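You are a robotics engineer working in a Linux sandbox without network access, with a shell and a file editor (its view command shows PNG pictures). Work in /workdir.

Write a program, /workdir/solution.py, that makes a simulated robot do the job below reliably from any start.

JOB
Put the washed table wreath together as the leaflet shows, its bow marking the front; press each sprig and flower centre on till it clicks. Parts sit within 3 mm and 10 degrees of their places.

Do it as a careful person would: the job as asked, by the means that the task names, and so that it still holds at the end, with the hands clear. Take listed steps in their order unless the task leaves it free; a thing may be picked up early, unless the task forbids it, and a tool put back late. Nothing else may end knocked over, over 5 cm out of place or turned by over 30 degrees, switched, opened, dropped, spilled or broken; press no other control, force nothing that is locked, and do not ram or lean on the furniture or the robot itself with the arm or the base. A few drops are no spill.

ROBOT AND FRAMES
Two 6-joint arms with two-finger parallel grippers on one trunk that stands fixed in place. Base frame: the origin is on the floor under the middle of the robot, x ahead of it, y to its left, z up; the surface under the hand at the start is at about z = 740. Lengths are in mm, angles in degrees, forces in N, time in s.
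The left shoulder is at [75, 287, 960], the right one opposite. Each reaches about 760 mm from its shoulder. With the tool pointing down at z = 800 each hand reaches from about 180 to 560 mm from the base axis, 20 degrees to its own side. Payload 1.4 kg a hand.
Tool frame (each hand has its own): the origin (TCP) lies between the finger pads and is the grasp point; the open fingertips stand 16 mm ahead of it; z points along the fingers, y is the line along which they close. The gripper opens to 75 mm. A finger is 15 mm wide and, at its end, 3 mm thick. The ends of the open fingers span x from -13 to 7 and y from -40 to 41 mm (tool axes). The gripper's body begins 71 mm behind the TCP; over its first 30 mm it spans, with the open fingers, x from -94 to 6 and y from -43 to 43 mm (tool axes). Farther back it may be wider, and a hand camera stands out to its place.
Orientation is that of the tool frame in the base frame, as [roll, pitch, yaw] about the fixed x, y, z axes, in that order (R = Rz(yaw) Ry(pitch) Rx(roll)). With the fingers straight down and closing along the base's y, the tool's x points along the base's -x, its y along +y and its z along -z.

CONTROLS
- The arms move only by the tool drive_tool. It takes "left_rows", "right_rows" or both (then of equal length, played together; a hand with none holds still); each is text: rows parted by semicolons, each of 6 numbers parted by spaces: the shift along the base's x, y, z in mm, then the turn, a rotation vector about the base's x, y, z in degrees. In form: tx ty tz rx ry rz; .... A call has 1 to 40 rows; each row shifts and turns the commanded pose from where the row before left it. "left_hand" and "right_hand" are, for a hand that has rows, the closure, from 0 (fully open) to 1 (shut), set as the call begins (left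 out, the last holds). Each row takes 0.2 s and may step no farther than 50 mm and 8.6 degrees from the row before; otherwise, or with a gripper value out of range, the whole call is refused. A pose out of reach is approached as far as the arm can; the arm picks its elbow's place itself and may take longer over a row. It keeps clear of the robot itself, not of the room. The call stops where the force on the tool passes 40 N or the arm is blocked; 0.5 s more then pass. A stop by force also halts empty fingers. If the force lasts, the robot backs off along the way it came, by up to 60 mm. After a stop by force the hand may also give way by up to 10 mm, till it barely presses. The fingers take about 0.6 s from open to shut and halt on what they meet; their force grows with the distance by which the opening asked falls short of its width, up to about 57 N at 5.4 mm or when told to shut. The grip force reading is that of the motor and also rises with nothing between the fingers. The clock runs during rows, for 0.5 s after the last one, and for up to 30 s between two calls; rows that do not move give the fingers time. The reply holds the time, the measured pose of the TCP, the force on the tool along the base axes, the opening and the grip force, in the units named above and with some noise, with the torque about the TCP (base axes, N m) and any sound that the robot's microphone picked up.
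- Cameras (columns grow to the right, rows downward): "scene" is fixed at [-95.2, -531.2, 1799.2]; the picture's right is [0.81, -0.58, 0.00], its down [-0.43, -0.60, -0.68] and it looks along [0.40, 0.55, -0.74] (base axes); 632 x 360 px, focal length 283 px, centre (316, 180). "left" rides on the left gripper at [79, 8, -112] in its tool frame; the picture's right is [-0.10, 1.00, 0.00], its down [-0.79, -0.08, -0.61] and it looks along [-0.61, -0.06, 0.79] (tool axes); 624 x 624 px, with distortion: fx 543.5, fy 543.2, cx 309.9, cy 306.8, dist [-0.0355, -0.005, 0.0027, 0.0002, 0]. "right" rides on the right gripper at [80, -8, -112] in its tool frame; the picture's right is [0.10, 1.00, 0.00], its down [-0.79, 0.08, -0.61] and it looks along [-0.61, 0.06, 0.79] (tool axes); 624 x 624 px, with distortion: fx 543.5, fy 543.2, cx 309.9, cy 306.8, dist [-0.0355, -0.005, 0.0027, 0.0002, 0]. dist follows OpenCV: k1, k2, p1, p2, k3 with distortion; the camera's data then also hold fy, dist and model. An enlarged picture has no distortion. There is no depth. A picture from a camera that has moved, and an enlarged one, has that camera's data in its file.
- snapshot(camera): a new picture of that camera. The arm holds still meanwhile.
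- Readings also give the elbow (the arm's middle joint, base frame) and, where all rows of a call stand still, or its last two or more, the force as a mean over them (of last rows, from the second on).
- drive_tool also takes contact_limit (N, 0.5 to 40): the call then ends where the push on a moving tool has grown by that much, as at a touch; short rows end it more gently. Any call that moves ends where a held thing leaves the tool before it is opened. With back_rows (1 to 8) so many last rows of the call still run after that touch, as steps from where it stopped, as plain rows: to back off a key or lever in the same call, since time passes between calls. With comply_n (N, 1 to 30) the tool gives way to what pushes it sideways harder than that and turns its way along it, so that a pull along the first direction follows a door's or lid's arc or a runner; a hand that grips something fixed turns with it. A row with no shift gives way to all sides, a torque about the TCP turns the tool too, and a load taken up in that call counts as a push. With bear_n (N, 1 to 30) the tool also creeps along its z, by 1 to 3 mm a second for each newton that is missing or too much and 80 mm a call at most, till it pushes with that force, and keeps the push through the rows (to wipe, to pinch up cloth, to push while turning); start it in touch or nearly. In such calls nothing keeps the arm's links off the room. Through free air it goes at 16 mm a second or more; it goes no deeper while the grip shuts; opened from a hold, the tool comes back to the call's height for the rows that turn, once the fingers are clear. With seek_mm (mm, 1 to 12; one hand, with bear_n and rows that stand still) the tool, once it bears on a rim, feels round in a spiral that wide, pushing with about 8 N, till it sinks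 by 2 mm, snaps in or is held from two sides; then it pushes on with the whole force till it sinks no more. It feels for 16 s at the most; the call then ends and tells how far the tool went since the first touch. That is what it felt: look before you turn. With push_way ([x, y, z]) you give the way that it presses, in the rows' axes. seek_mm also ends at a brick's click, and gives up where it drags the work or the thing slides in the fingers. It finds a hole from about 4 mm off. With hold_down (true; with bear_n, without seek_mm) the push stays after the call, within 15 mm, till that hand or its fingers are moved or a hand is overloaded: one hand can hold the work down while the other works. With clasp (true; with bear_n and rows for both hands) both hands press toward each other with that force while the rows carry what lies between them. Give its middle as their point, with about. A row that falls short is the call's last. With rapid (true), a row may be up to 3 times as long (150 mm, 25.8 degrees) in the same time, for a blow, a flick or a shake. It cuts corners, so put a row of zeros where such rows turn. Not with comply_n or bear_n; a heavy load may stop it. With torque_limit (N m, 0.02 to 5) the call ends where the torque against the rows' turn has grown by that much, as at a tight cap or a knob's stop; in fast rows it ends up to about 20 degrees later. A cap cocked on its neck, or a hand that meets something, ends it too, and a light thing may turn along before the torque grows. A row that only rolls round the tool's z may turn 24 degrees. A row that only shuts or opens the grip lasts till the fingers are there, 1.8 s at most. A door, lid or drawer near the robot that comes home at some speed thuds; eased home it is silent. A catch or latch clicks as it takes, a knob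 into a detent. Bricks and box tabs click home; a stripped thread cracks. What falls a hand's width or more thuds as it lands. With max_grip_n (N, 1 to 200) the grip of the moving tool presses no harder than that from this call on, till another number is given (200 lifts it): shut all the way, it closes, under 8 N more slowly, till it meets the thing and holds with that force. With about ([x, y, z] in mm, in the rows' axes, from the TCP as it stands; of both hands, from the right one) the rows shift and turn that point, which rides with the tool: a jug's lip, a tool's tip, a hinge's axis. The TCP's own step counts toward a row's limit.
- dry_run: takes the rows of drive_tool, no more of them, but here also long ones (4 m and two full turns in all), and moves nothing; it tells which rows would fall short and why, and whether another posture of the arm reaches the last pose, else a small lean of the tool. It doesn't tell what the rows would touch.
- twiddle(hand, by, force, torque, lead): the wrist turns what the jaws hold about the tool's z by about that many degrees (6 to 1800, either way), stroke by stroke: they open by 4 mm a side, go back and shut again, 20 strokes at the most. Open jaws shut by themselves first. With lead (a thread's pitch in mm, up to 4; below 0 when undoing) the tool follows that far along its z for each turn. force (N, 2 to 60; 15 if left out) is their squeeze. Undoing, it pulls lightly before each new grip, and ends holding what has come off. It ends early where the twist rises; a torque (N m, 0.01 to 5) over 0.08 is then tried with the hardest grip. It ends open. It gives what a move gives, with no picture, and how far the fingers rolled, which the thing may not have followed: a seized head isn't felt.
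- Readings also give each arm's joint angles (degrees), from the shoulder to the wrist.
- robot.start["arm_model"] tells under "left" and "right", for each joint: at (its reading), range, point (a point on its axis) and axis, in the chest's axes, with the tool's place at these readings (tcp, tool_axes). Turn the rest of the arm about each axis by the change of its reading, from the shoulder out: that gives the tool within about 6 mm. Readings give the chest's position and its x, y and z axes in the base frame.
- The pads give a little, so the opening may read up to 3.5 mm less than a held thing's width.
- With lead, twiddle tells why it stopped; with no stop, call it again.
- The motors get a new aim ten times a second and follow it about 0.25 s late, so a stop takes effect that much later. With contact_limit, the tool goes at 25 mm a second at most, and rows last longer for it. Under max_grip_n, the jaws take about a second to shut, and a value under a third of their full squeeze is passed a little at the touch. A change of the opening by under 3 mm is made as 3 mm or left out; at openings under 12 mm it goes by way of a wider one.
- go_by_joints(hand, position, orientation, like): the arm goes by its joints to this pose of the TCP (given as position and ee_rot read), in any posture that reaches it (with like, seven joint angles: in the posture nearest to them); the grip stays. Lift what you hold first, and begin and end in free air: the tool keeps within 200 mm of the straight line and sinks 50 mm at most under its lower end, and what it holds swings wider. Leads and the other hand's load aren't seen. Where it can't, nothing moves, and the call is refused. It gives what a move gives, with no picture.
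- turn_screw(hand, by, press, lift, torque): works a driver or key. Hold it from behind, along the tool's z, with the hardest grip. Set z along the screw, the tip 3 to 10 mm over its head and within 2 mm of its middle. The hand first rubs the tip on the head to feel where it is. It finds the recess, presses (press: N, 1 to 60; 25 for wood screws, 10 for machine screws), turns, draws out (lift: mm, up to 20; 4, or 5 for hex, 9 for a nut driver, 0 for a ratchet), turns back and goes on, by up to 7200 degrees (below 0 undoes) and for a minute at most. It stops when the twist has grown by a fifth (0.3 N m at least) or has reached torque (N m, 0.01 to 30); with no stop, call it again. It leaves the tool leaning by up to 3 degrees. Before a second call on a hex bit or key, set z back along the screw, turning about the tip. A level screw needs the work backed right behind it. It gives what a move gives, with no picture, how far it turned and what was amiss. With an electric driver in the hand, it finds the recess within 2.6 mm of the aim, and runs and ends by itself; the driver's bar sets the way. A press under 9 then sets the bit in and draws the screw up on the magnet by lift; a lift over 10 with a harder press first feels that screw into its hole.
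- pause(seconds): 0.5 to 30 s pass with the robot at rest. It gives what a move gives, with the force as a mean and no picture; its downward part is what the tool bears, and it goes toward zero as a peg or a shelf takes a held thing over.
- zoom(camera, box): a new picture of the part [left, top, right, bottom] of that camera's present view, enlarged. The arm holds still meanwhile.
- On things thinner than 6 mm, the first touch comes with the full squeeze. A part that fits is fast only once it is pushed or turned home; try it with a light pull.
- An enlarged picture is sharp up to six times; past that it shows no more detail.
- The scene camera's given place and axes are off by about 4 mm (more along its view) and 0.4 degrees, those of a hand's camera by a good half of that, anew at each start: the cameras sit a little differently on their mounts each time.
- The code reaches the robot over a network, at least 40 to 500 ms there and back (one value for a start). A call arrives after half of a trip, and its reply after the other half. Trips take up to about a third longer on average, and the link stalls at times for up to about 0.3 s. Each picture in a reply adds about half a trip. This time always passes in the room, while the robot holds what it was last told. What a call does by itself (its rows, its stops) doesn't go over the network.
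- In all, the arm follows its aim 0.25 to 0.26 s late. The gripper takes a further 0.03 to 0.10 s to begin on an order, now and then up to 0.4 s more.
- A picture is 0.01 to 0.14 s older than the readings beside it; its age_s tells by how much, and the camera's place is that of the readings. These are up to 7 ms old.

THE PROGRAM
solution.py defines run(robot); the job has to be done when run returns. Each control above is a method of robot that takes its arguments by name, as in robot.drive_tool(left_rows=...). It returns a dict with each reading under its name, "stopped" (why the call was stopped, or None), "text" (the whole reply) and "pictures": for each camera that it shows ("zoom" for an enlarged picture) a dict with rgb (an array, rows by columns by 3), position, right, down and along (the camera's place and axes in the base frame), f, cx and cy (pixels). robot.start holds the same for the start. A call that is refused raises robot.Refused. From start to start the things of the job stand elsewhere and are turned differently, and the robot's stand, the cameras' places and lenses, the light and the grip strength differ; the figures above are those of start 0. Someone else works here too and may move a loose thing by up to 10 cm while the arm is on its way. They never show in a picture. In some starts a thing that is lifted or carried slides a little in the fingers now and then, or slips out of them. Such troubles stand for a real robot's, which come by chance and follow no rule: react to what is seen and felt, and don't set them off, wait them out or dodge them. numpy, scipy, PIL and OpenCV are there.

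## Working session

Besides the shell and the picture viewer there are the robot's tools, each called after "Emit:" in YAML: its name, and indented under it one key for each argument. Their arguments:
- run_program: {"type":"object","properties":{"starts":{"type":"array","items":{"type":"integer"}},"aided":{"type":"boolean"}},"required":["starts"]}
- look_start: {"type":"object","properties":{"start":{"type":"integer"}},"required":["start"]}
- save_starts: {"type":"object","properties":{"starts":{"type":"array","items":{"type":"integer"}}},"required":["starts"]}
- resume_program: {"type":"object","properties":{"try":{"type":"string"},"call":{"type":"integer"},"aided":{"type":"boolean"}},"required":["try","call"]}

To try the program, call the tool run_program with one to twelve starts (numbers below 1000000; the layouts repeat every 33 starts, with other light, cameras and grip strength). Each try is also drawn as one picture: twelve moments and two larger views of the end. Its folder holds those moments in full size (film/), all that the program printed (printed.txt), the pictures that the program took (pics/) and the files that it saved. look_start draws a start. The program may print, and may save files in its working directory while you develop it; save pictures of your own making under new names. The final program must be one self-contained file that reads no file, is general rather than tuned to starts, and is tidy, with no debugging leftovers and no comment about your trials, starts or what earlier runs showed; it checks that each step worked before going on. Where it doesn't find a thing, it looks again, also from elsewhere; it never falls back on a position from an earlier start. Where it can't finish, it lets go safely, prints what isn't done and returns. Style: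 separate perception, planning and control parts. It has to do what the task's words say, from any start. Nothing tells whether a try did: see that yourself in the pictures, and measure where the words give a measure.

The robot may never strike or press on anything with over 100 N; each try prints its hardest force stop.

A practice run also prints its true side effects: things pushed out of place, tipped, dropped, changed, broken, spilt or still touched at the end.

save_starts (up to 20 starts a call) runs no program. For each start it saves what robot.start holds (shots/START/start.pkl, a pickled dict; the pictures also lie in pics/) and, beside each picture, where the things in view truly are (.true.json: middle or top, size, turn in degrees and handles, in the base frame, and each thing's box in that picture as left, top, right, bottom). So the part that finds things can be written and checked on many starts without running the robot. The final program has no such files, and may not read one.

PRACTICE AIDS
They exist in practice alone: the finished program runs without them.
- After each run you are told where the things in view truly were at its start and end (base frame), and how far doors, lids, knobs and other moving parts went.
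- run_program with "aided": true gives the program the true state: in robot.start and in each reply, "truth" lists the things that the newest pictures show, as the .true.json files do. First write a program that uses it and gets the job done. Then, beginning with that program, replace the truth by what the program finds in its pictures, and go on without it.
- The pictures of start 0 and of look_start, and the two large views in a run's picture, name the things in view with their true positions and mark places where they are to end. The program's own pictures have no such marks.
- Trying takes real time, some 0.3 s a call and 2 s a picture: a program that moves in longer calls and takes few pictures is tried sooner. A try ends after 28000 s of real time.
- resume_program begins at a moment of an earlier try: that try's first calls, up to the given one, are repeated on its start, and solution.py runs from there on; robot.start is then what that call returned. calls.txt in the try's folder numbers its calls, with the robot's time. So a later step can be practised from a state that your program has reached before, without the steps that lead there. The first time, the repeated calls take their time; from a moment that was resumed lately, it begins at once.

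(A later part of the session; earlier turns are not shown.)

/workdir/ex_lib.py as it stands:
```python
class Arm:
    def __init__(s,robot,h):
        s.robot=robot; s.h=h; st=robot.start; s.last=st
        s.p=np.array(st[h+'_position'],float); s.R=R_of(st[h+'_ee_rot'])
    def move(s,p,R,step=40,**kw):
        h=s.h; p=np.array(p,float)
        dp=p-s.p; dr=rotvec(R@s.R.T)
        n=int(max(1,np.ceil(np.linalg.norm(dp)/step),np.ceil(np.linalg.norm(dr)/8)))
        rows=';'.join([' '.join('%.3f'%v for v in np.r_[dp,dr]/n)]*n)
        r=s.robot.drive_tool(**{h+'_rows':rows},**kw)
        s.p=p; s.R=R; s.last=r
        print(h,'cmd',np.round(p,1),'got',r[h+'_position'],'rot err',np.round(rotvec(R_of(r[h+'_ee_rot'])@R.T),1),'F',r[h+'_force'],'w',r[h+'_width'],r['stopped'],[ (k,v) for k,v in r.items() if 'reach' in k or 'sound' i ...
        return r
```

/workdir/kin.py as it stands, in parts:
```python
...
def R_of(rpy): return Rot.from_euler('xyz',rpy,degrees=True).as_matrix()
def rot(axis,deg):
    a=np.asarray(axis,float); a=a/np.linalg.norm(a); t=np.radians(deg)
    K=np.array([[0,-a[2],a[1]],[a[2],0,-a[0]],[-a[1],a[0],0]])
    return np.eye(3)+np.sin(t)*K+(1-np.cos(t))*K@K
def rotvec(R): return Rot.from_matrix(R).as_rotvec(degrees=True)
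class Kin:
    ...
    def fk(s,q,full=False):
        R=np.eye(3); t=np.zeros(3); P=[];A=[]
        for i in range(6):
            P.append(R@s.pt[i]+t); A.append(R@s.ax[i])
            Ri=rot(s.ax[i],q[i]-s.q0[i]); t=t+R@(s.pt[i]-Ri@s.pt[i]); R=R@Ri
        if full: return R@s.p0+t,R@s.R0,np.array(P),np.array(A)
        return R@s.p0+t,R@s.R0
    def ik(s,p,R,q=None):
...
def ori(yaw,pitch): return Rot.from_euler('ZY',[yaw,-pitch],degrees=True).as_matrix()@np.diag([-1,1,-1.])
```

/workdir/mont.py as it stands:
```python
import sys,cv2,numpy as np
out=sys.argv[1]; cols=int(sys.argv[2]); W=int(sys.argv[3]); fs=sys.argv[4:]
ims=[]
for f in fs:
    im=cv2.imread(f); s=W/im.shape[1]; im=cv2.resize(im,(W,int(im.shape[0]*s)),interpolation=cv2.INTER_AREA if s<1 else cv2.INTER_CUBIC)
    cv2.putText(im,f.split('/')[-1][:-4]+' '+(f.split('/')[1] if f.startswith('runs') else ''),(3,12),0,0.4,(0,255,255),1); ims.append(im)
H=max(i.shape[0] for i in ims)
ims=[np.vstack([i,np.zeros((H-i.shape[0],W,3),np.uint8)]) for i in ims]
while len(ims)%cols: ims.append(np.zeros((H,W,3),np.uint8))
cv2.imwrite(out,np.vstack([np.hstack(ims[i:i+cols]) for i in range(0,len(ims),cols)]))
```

View /tmp/a.png

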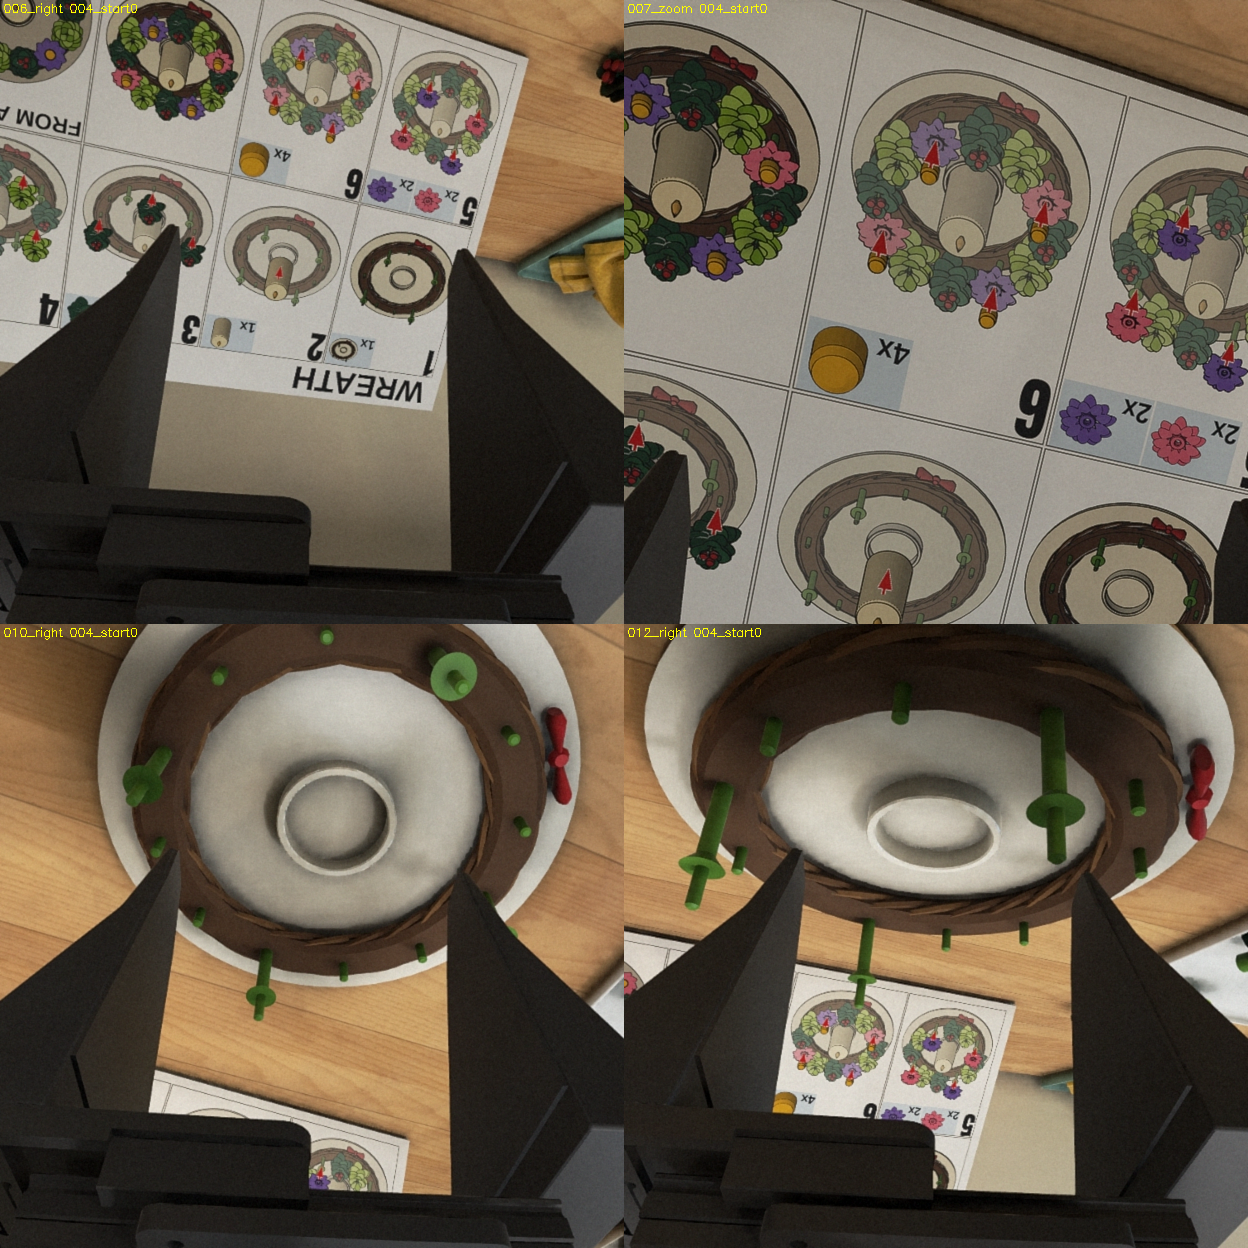

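View /tmp/b.png

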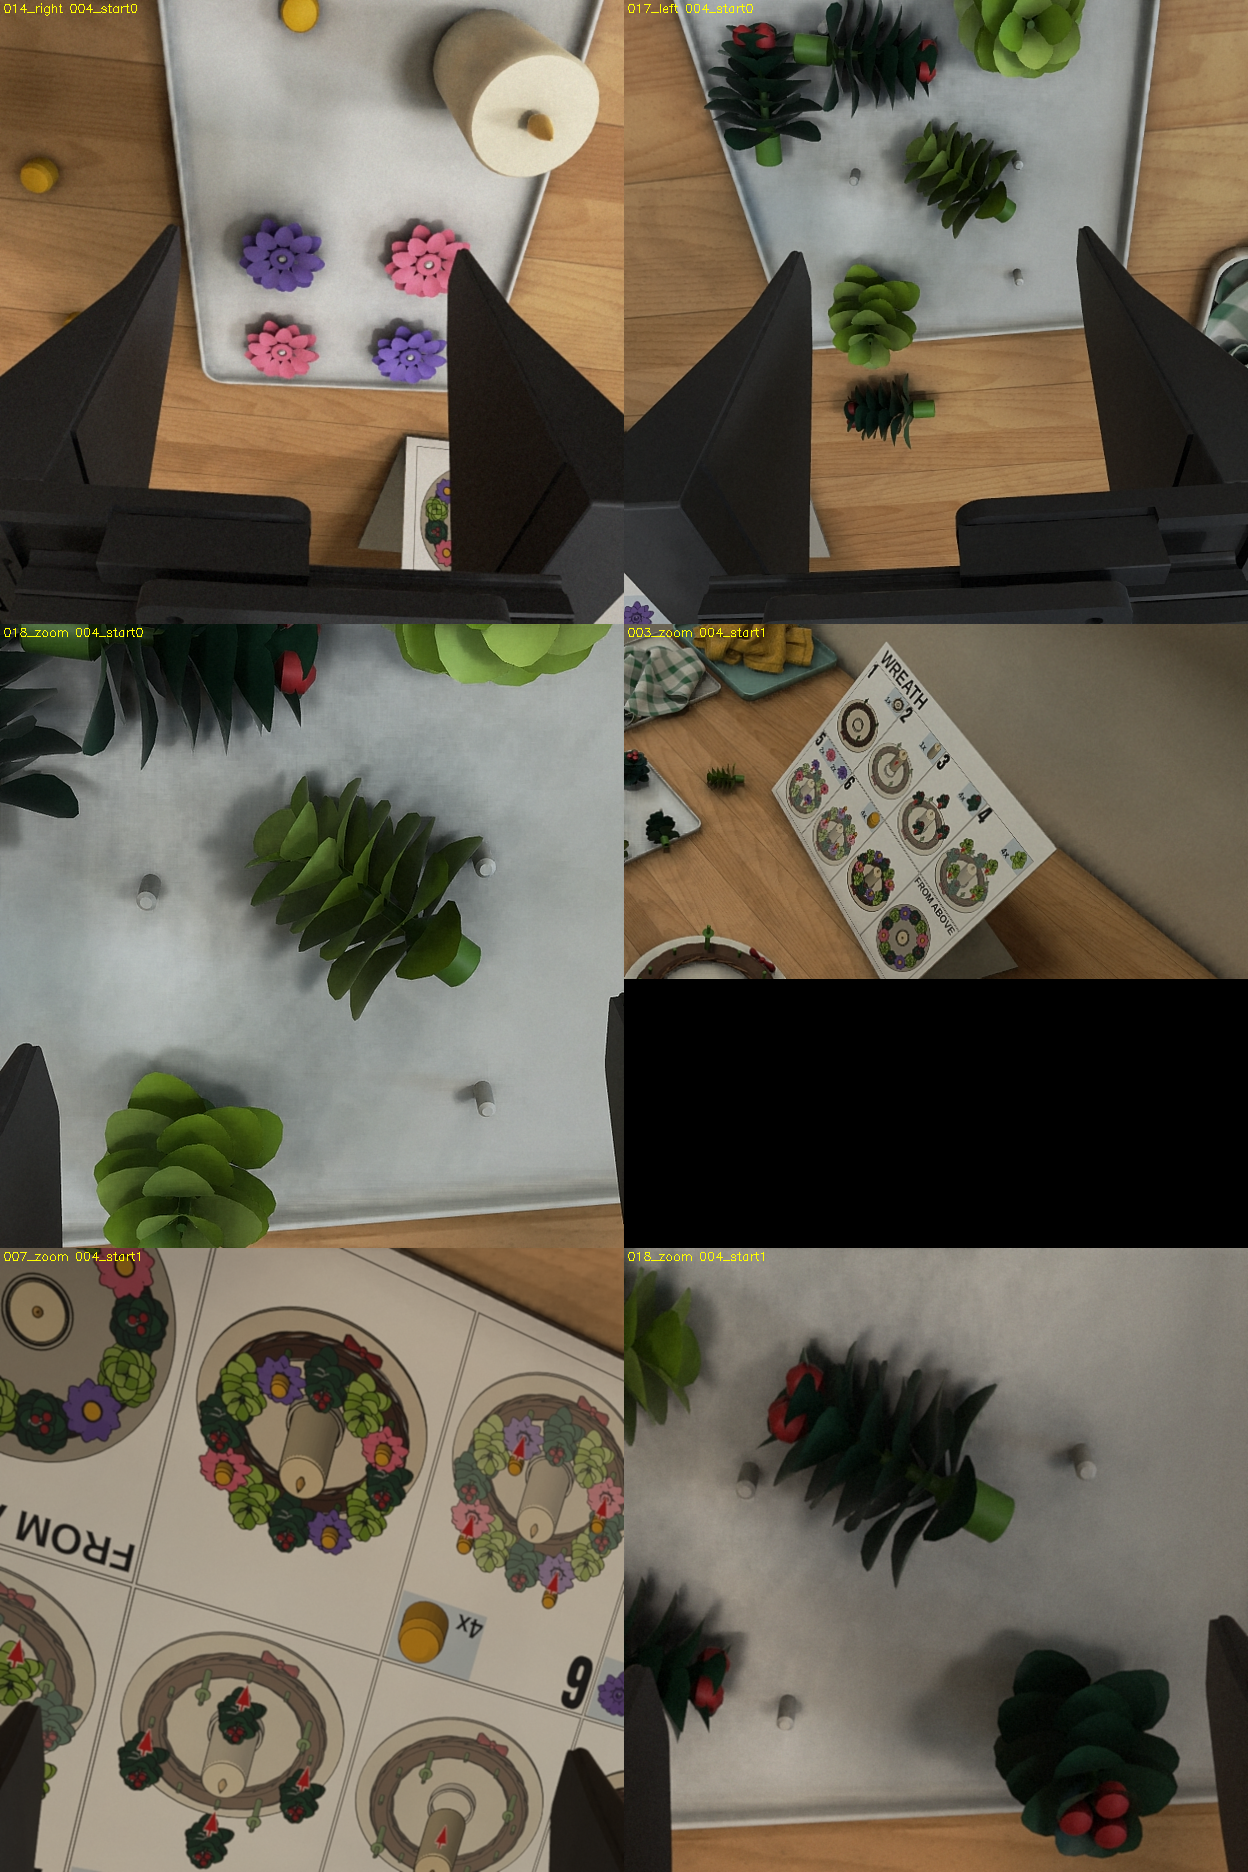

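```bash
cd /workdir; cat > body.py <<'E'
import pickle
def run(robot):
    st=robot.start
    A={h:Arm(robot,h) for h in('left','right')}
    K={h:Kin(st,h) for h in A}
    ring=np.array([t for t in st['truth'] if 'ring' in t['name']][0]['centre'])
    log=[]
    home={'left':([230,330,980],ori(0,0)),'right':([260,-290,980],ori(20,0))}
    for h in A: A[h].move(*home[h])
    rng=np.random.default_rng(1)
    for h in A:
        a=A[h]; k=K[h]; base=np.array([60,300 if h=='left' else -300,0.])
        az=np.degrees(np.arctan2(*(ring-base)[1::-1]))
        q=np.array(a.last[h+'_joint angles'])[[0,1,3,4,5,6]]
        views=[]
        for roll in np.linspace(-100,100,14):
            for it in range(500):
                R=rot([0,0,1],az+roll)@rot([1,0,0],rng.uniform(-25,25))@ori(0,rng.uniform(-25,30))
                c=np.array([79.5,8 if h=='left' else -8,-112.]); d=np.array([-0.40,-0.04 if h=='left' else 0.04,0.916])
                p=np.r_[ring[:2],765]-R@(c+d*rng.uniform(240,340))
                if p[2]<850 or (p+R@c)[2]<900: continue
                qq,e,m=k.ik(p,R,q)
                if e<0.3 and m>5 and qq[2]>15: views.append((p,R,qq)); break
        for p,R,qq in views:
            # joint-space path
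            n=int(np.ceil(np.abs(qq-q).max()/4)); rows=[]
            for t in np.linspace(0,1,n+1)[1:]:
                pp,RR=k.fk(q+(qq-q)*t)
                rows.append(np.r_[pp-a.p,rotvec(RR@a.R.T)]); a.p,a.R=pp,RR
            r=robot.drive_tool(**{h+'_rows':';'.join(' '.join('%.3f'%v for v in x) for x in rows)})
            q=qq
            if r['stopped'] or any('reach' in kk for kk in r): print(r['text'])
            r=robot.snapshot(camera=h); r['hand']=h; r['qcmd']=qq; r['pcmd']=a.p; r['Rcmd']=a.R
            log.append(r); a.last=r
        a.move(*home[h])
    pickle.dump((st,log),open('log.pkl','wb'))
E
sed -i "s/^        print(h,'cmd'.*$/        if r['stopped'] or any('reach' in k for k in r): print(h,r['stopped'],[(k,v) for k,v in r.items() if 'reach' in k])/" ex_lib.py
cat kin.py ex_lib.py body.py > solution.py
```

```text
(no output)
```

Emit:
run_program:
  starts: [0,1,7]
  aided: true

```text
start 0: the program ran to its end; ended at 95 s after 60 calls; force stops 0; side effects: none; picture: runs/005_start0/film.png
truly, at the start (base frame, mm): wreath ring middle [416.0, 20.0, 779.0], turned -139.0 degrees; plastic flower middle [555.0, -240.0, 758.0], turned -85.0 degrees; plastic flower middle [563.0, -330.0, 758.0], turned -85.0 degrees; plastic flower middle [485.0, -336.0, 758.0], turned -85.0 degrees; plastic flower middle [478.0, -247.0, 758.0], turned -85.0 degrees; battery candle middle [362.0, -246.0, 797.0], turned -85.0 degrees; berry sprig middle [653.0, 287.0, 755.0], turned -1.0 degrees; leaf sprig middle [553.0, 293.0, 774.0], turned -16.0 degrees; berry sprig middle [435.0, 260.0, 759.0], turned 80.0 degrees; leaf sprig middle [484.0, 350.0, 759.0], turned -44.0 degrees; berry sprig middle [421.0, 310.0, 759.0], turned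 -13.0 degrees; leaf sprig middle [262.0, 481.0, 755.0], turned 147.0 degrees; berry sprig middle [340.0, 360.0, 760.0], turned 94.0 degrees; leaf sprig middle [409.0, 377.0, 774.0], turned -43.0 degrees; white drying tray middle [452.0, -294.0, 750.0], turned -85.0 degrees; white drying tray middle [445.0, 335.0, 748.0], turned -90.0 degrees
truly, at the end (base frame, mm): wreath ring middle [416.0, 20.0, 779.0], turned -139.0 degrees; plastic flower middle [555.0, -240.0, 758.0], turned -85.0 degrees; plastic flower middle [563.0, -330.0, 758.0], turned -85.0 degrees; plastic flower middle [485.0, -336.0, 758.0], turned -85.0 degrees; plastic flower middle [478.0, -247.0, 758.0], turned -85.0 degrees; battery candle middle [362.0, -246.0, 797.0], turned -85.0 degrees; berry sprig middle [653.0, 287.0, 755.0], turned -1.0 degrees; leaf sprig middle [553.0, 293.0, 774.0], turned -16.0 degrees; berry sprig middle [435.0, 260.0, 759.0], turned 80.0 degrees; leaf sprig middle [484.0, 350.0, 759.0], turned -44.0 degrees; berry sprig middle [421.0, 310.0, 759.0], turned -13.0 degrees; flower centre middle [349.0, -340.0, 752.0], turned -85.0 degrees; leaf sprig middle [262.0, 481.0, 755.0], turned 147.0 degrees; berry sprig middle [340.0, 360.0, 760.0], turned 94.0 degrees; flower centre middle [346.0, -434.0, 748.0], turned -46.0 degrees; leaf sprig middle [409.0, 377.0, 774.0], turned -43.0 degrees

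start 1: the program ran to its end; ended at 83 s after 60 calls; force stops 0; side effects: none; picture: runs/005_start1/film.png
truly, at the start (base frame, mm): wreath ring middle [411.0, -46.0, 779.0], turned 101.0 degrees; plastic flower middle [553.0, -270.0, 758.0], turned -90.0 degrees; plastic flower middle [553.0, -360.0, 758.0], turned -90.0 degrees; plastic flower middle [475.0, -360.0, 758.0], turned -90.0 degrees; plastic flower middle [475.0, -270.0, 758.0], turned -90.0 degrees; battery candle middle [326.0, -273.0, 797.0], turned -143.0 degrees; berry sprig middle [553.0, 377.0, 774.0], turned -90.0 degrees; leaf sprig middle [680.0, 297.0, 756.0], turned 144.0 degrees; berry sprig middle [474.0, 331.0, 759.0], turned -33.0 degrees; leaf sprig middle [443.0, 257.0, 759.0], turned -4.0 degrees; berry sprig middle [526.0, 249.0, 759.0], turned 162.0 degrees; flower centre middle [402.0, -375.0, 752.0], turned 42.0 degrees; leaf sprig middle [337.0, 293.0, 774.0], turned -154.0 degrees; leaf sprig middle [397.0, 345.0, 759.0], turned -153.0 degrees; white drying tray middle [445.0, -315.0, 750.0], turned -90.0 degrees; white drying tray middle [445.0, 335.0, 748.0], turned -90.0 degrees
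truly, at the end (base frame, mm): wreath ring middle [411.0, -46.0, 779.0], turned 101.0 degrees; plastic flower middle [553.0, -270.0, 758.0], turned -90.0 degrees; plastic flower middle [553.0, -360.0, 758.0], turned -90.0 degrees; plastic flower middle [475.0, -360.0, 758.0], turned -90.0 degrees; plastic flower middle [475.0, -270.0, 758.0], turned -90.0 degrees; battery candle middle [326.0, -273.0, 797.0], turned -143.0 degrees; berry sprig middle [553.0, 377.0, 774.0], turned -90.0 degrees; leaf sprig middle [680.0, 297.0, 756.0], turned 144.0 degrees; berry sprig middle [474.0, 331.0, 759.0], turned -33.0 degrees; flower centre middle [600.0, -445.0, 748.0], turned 165.0 degrees; leaf sprig middle [443.0, 257.0, 759.0], turned -4.0 degrees; berry sprig middle [526.0, 249.0, 759.0], turned 162.0 degrees; flower centre middle [402.0, -375.0, 752.0], turned 42.0 degrees; leaf sprig middle [337.0, 293.0, 774.0], turned -154.0 degrees; berry sprig middle [337.0, 346.0, 759.0], turned -168.0 degrees; flower centre middle [446.0, -464.0, 748.0], turned -2.0 degrees

start 7: the program ran to its end; ended at 106 s after 60 calls; force stops 0; side effects: none; picture: runs/005_start7/film.png
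truly, at the start (base frame, mm): wreath ring middle [380.0, -10.0, 779.0], turned 110.0 degrees; plastic flower middle [487.0, -255.0, 758.0], turned -87.0 degrees; plastic flower middle [492.0, -345.0, 758.0], turned -87.0 degrees; plastic flower middle [414.0, -350.0, 758.0], turned -87.0 degrees; plastic flower middle [409.0, -260.0, 758.0], turned -87.0 degrees; battery candle middle [302.0, -253.0, 797.0], turned 86.0 degrees; berry sprig middle [497.0, 368.0, 774.0], turned -92.0 degrees; flower centre middle [322.0, -401.0, 752.0], turned -33.0 degrees; leaf sprig middle [570.0, 296.0, 756.0], turned 103.0 degrees; berry sprig middle [477.0, 291.0, 760.0], turned -10.0 degrees; flower centre middle [546.0, -279.0, 748.0], turned -39.0 degrees; leaf sprig middle [407.0, 332.0, 759.0], turned -89.0 degrees; berry sprig middle [366.0, 257.0, 759.0], turned 143.0 degrees; flower centre middle [286.0, -460.0, 748.0], turned 127.0 degrees; leaf sprig middle [278.0, 293.0, 774.0], turned -156.0 degrees; berry sprig middle [286.0, 348.0, 759.0], turned -43.0 degrees
truly, at the end (base frame, mm): wreath ring middle [380.0, -10.0, 779.0], turned 110.0 degrees; plastic flower middle [487.0, -255.0, 758.0], turned -87.0 degrees; plastic flower middle [492.0, -345.0, 758.0], turned -87.0 degrees; plastic flower middle [414.0, -350.0, 758.0], turned -87.0 degrees; plastic flower middle [409.0, -260.0, 758.0], turned -87.0 degrees; battery candle middle [302.0, -253.0, 797.0], turned 86.0 degrees; berry sprig middle [497.0, 368.0, 774.0], turned -92.0 degrees; flower centre middle [322.0, -401.0, 752.0], turned -33.0 degrees; leaf sprig middle [570.0, 296.0, 756.0], turned 103.0 degrees; berry sprig middle [477.0, 291.0, 760.0], turned -10.0 degrees; flower centre middle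 [546.0, -279.0, 748.0], turned -39.0 degrees; leaf sprig middle [407.0, 332.0, 759.0], turned -89.0 degrees; berry sprig middle [366.0, 257.0, 759.0], turned 143.0 degrees; leaf sprig middle [278.0, 293.0, 774.0], turned -156.0 degrees; berry sprig middle [286.0, 348.0, 759.0], turned -43.0 degrees; flower centre middle [356.0, -359.0, 752.0], turned 140.0 degrees
```

```bash
cd /workdir; ls runs/005_start0; python3 mont.py /tmp/a.png 7 220 $(ls runs/005_start0/pics/*.png | grep -v 000_)
```

```text
calls.txt
film
film.png
log.pkl
pics
printed.txt
solution.py
```

View /tmp/a.png

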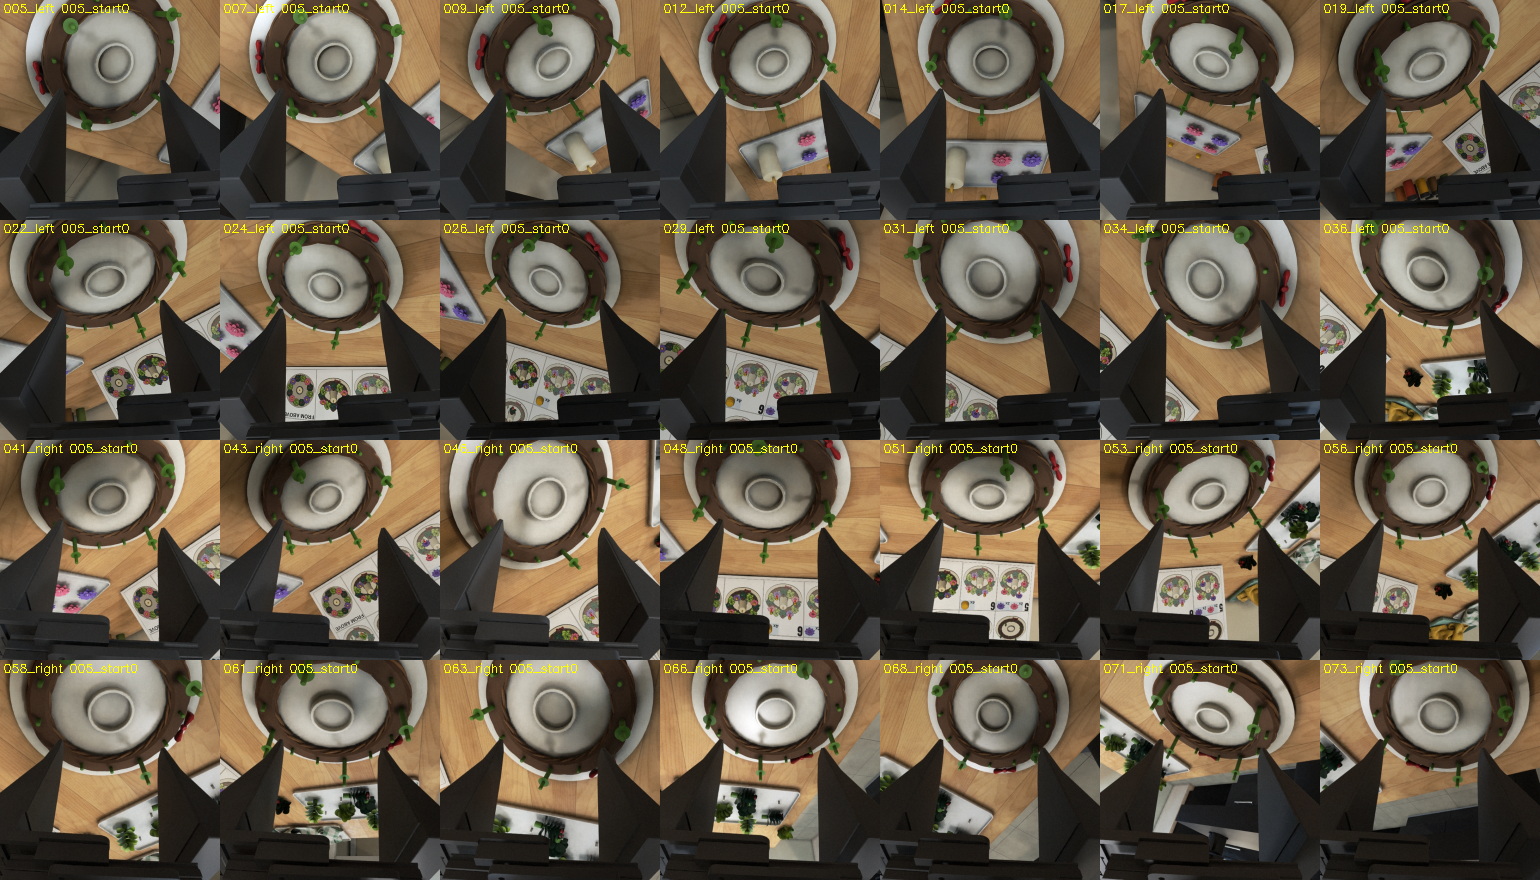

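```bash
cd /workdir; cat > cam.py <<'E'
import numpy as np, cv2
from kin import *
class Cam:
    def __init__(s,pic):
        s.rgb=pic['rgb']; s.c=np.array(pic['position'],float)
        s.R=Rot.from_matrix(np.array([pic['right'],pic['down'],pic['along']]).T).as_matrix()
        s.fx=pic['f']; s.fy=pic.get('fy',s.fx); s.cx=pic['cx']; s.cy=pic['cy']; s.d=np.array(pic.get('dist',[0]*5),float)
    def proj(s,P,c=None,R=None):
        X=(np.asarray(P,float)-(s.c if c is None else c))@(s.R if R is None else R)
        x=X[...,0]/X[...,2]; y=X[...,1]/X[...,2]; r2=x*x+y*y; k1,k2,p1,p2,k3=s.d
        g=1+r2*(k1+r2*(k2+r2*k3))
        return np.stack([s.fx*(x*g+2*p1*x*y+p2*(r2+2*x*x))+s.cx,s.fy*(y*g+p1*(r2+2*y*y)+2*p2*x*y)+s.cy],-1)
    def ray(s,uv):
        uv=np.asarray(uv,float); K=np.array([[s.fx,0,s.cx],[0,s.fy,s.cy],[0,0,1]])
        n=cv2.undistortPoints(uv.reshape(-1,1,2),K,s.d).reshape(-1,2)
        d=np.c_[n,np.ones(len(n))]@s.R.T
        return (d/np.linalg.norm(d,axis=1)[:,None]).reshape(uv.shape[:-1]+(3,))
    def hit(s,uv,z):
        d=s.ray(uv); return s.c+d*((z-s.c[2])/d[...,2])[...,None]
E
cat > /tmp/t.py <<'E'
import pickle,sys; sys.path.insert(0,'/workdir')
from cam import *
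np.set_printoptions(precision=2,suppress=True,linewidth=200)
st,log=pickle.load(open('runs/005_start0/log.pkl','rb'))
for r in log:
    h=r['hand']; q=np.array(r[h+'_joint angles'])[[0,1,3,4,5,6]]
    print(h[0],q,q-r['qcmd'],np.array(r[h+'_position'])-r['pcmd'],r[h+'_force'])
ims=[]
for i in (4,17,21,25):
    r=log[i]; c=Cam(r['pictures'][r['hand']])
    ims.append(cv2.resize(c.rgb[:400,:,::-1],None,fx=1.25,fy=1.25,interpolation=cv2.INTER_CUBIC))
cv2.imwrite('/tmp/a.png',np.vstack([np.hstack(ims[:2]),np.hstack(ims[2:])]))
E
python3 /tmp/t.py
```

```text
Traceback (most recent call last):
  File "/tmp/t.py", line 6, in <module>
    h=r['hand']; q=np.array(r[h+'_joint angles'])[[0,1,3,4,5,6]]
                            ~^^^^^^^^^^^^^^^^^^^
KeyError: 'left_joint angles'
```

View /tmp/a.png

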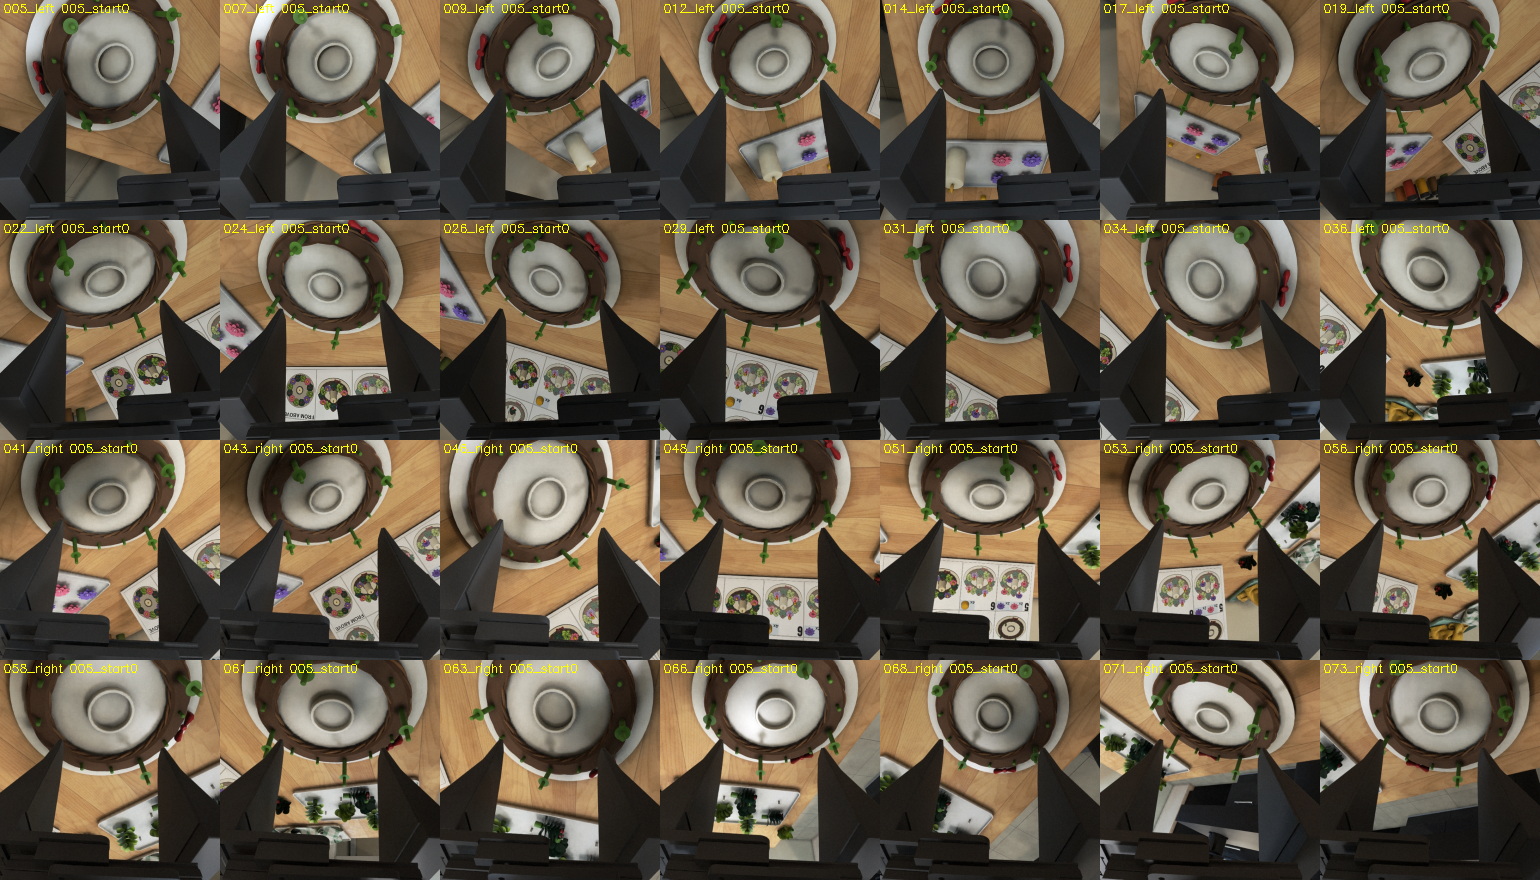

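```bash
cd /workdir; cat > /tmp/t.py <<'E'
import pickle,sys; sys.path.insert(0,'/workdir')
from cam import *
np.set_printoptions(precision=2,suppress=True,linewidth=200)
st,log=pickle.load(open('runs/005_start0/log.pkl','rb'))
print(list(log[0]),log[0]['text'],{k:v for k,v in log[0]['pictures']['left'].items() if k!='rgb'})
K={h:Kin(st,h) for h in('left','right')}
for r in log:
    h=r['hand']; c=Cam(r['pictures'][h]); c0=Cam(st['pictures'][h])
    R0=R_of(st[h+'_ee_rot']); Rc=R0.T@c0.R; tc=R0.T@(c0.c-st[h+'_position'])
    R=c.R@Rc.T; p=c.c-R@tc
    q,e,m=K[h].ik(p,R,r['qcmd'])
    print(h[0],q,q-r['qcmd'],p-r['pcmd'])
ims=[]
for i in (4,17,21,25):
    r=log[i]; c=Cam(r['pictures'][r['hand']])
    ims.append(cv2.resize(c.rgb[:400,:,::-1],None,fx=1.25,fy=1.25,interpolation=cv2.INTER_CUBIC))
cv2.imwrite('/tmp/b.png',np.vstack([np.hstack(ims[:2]),np.hstack(ims[2:])]))
E
python3 /tmp/t.py
```

```text
['stopped', 'text', 'taken', 'truth', 'pictures', 'hand', 'qcmd', 'pcmd', 'Rcmd'] taken {'position': array([ 410.3,  142.6, 1021.7]), 'right': array([ 0.55, -0.75,  0.37]), 'down': array([-0.81, -0.38,  0.44]), 'along': array([-0.19, -0.54, -0.82]), 'f': 543.5, 'cx': 309.9, 'cy': 306.8, 'fy': 543.2, 'dist': array([-0.04, -0.01,  0.  ,  0.  ,  0.  ]), 'model': 'radial', 'age_s': 0.078}
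l [ 43.61  10.76 115.73  30.48  95.68 -93.77] [-0.23 -0.55  0.12  0.33 -0.49  0.28] [-0.99  1.28  1.86]
l [ 42.84  17.58 100.62  45.46  95.3  -80.81] [ 0.28 -0.99  1.17 -0.76  0.1  -0.19] [-2.49 -0.03  1.39]
l [ 32.98   7.23 119.94  27.31  81.73 -75.95] [ 0.19  0.48 -0.4   0.38  0.19 -0.21] [-0.   -0.77 -1.26]
l [ 37.41  12.63  99.67  51.05  90.33 -56.2 ] [-0.1  -0.85  0.96 -0.47 -0.46 -0.49] [-1.9   0.88  0.53]
l [ 36.47  36.99  63.69  76.15  88.45 -40.64] [ 0.15 -1.    0.95 -0.46  0.09 -0.32] [-1.39  0.27  2.88]
l [ 18.83  31.68  83.27  61.65  64.19 -38.9 ] [ 0.15  0.48  0.02 -0.05  0.39 -0.33] [-0.22  0.31 -3.55]
l [ 50.49  12.33 115.89  29.37 107.85  -2.93] [-0.18  0.48 -0.24  0.26 -0.62 -0.18] [-0.49 -0.14 -2.31]
l [ 48.26  20.63 103.9   37.64 106.32  12.93] [ 0.23 -0.71  0.8  -0.52  0.21 -0.07] [-1.56  0.38  1.17]
l [29.55 17.43 97.87 52.1  79.4  16.59] [ 0.18  0.59  0.48 -0.09  0.42 -0.23] [-2.07  1.41 -6.03]
l [ 26.74   3.4  117.34  37.6   75.81  32.02] [ 0.25  0.33 -0.22  0.34  0.77 -0.21] [-0.03  0.89 -1.81]
l [ 40.89  17.55 109.24  33.46  97.41  57.07] [-0.06 -0.61  0.8   0.05 -0.18 -0.12] [-3.1   2.6  -0.12]
l [28.52 24.63 96.11 46.85 78.33 59.52] [ 0.26 -0.4   0.23  0.08  0.59 -0.45] [-1.4   0.66  0.69]
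l [ 24.79  14.83 114.07  31.64  72.61  71.49] [ 0.19  0.76 -0.35  0.34  0.48 -0.42] [-0.35  0.28 -4.19]
l [ 47.16  17.96 105.79  40.57 105.09 108.45] [-0.4  -0.49  0.41 -0.12 -0.64 -0.47] [-0.39  1.76  1.1 ]
r [ 49.99  34.27  77.31  61.65 103.64 108.22] [ 0.01 -0.18 -0.21  0.93 -0.26 -0.03] [-2.42 -1.57  1.75]
r [ 50.34  17.33  99.12  46.42 101.02  93.4 ] [ 0.02  0.77 -0.46  0.42  0.31  0.49] [ 0.98 -0.13 -3.27]
r [25.72 29.92 94.54 42.44 66.49 53.38] [ 0.27 -0.75  0.66 -0.02  0.64  0.4 ] [-2.46 -0.56  1.18]
r [ 48.61  45.13  57.18  74.88 101.6   59.56] [-0.07 -0.58  0.37 -0.27 -0.41 -0.39] [-0.43  0.27  2.76]
r [ 50.42  18.6   99.36  45.24 102.41  46.55] [-0.17  0.99 -0.6   0.56 -0.12  0.59] [ 0.55 -0.08 -3.73]
r [ 27.89  11.57 112.53  34.19  71.19  16.78] [ 0.2   0.62 -0.21  0.14  0.47  0.41] [-0.08  0.26 -3.08]
r [31.24 30.22 74.79 67.21 76.45 -0.37] [-0.19 -0.51  0.61 -0.47 -0.34  0.68] [-0.4  -0.09  1.03]
r [ 36.46  58.8   39.34  80.96  79.9  -12.2 ] [-0.15 -0.63  0.16 -0.07 -0.3   0.58] [0.4  0.42 4.35]
r [ 36.89  29.23  89.76  45.8   81.02 -26.31] [-0.14  1.01 -0.82  0.65 -0.31  0.39] [ 0.06  0.25 -3.39]
r [ 51.9   44.82  63.9   66.07 104.71 -28.22] [-0.2  -0.92  0.92 -0.75 -0.64  0.21] [-0.39  0.07  1.98]
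r [ 32.8   50.31  47.49  81.16  75.55 -61.74] [ 0.1  -0.37 -0.02 -0.14  0.08  0.54] [0.16 0.99 2.92]
r [ 45.8   35.92  64.08  73.47  96.48 -65.2 ] [ 0.03  1.03 -0.66  0.47 -0.44  0.36] [-0.82  1.39 -4.99]
r [  19.44   35.48   79.75   60.88   57.91 -109.64] [ 0.22  0.91 -0.72  0.59  0.24  0.26] [-0.57  0.82 -3.9 ]
r [  35.9    42.28   63.44   70.23   77.81 -106.26] [ 0.08 -0.07 -0.66  0.55 -0.38  0.07] [-0.49  1.81  3.48]
```

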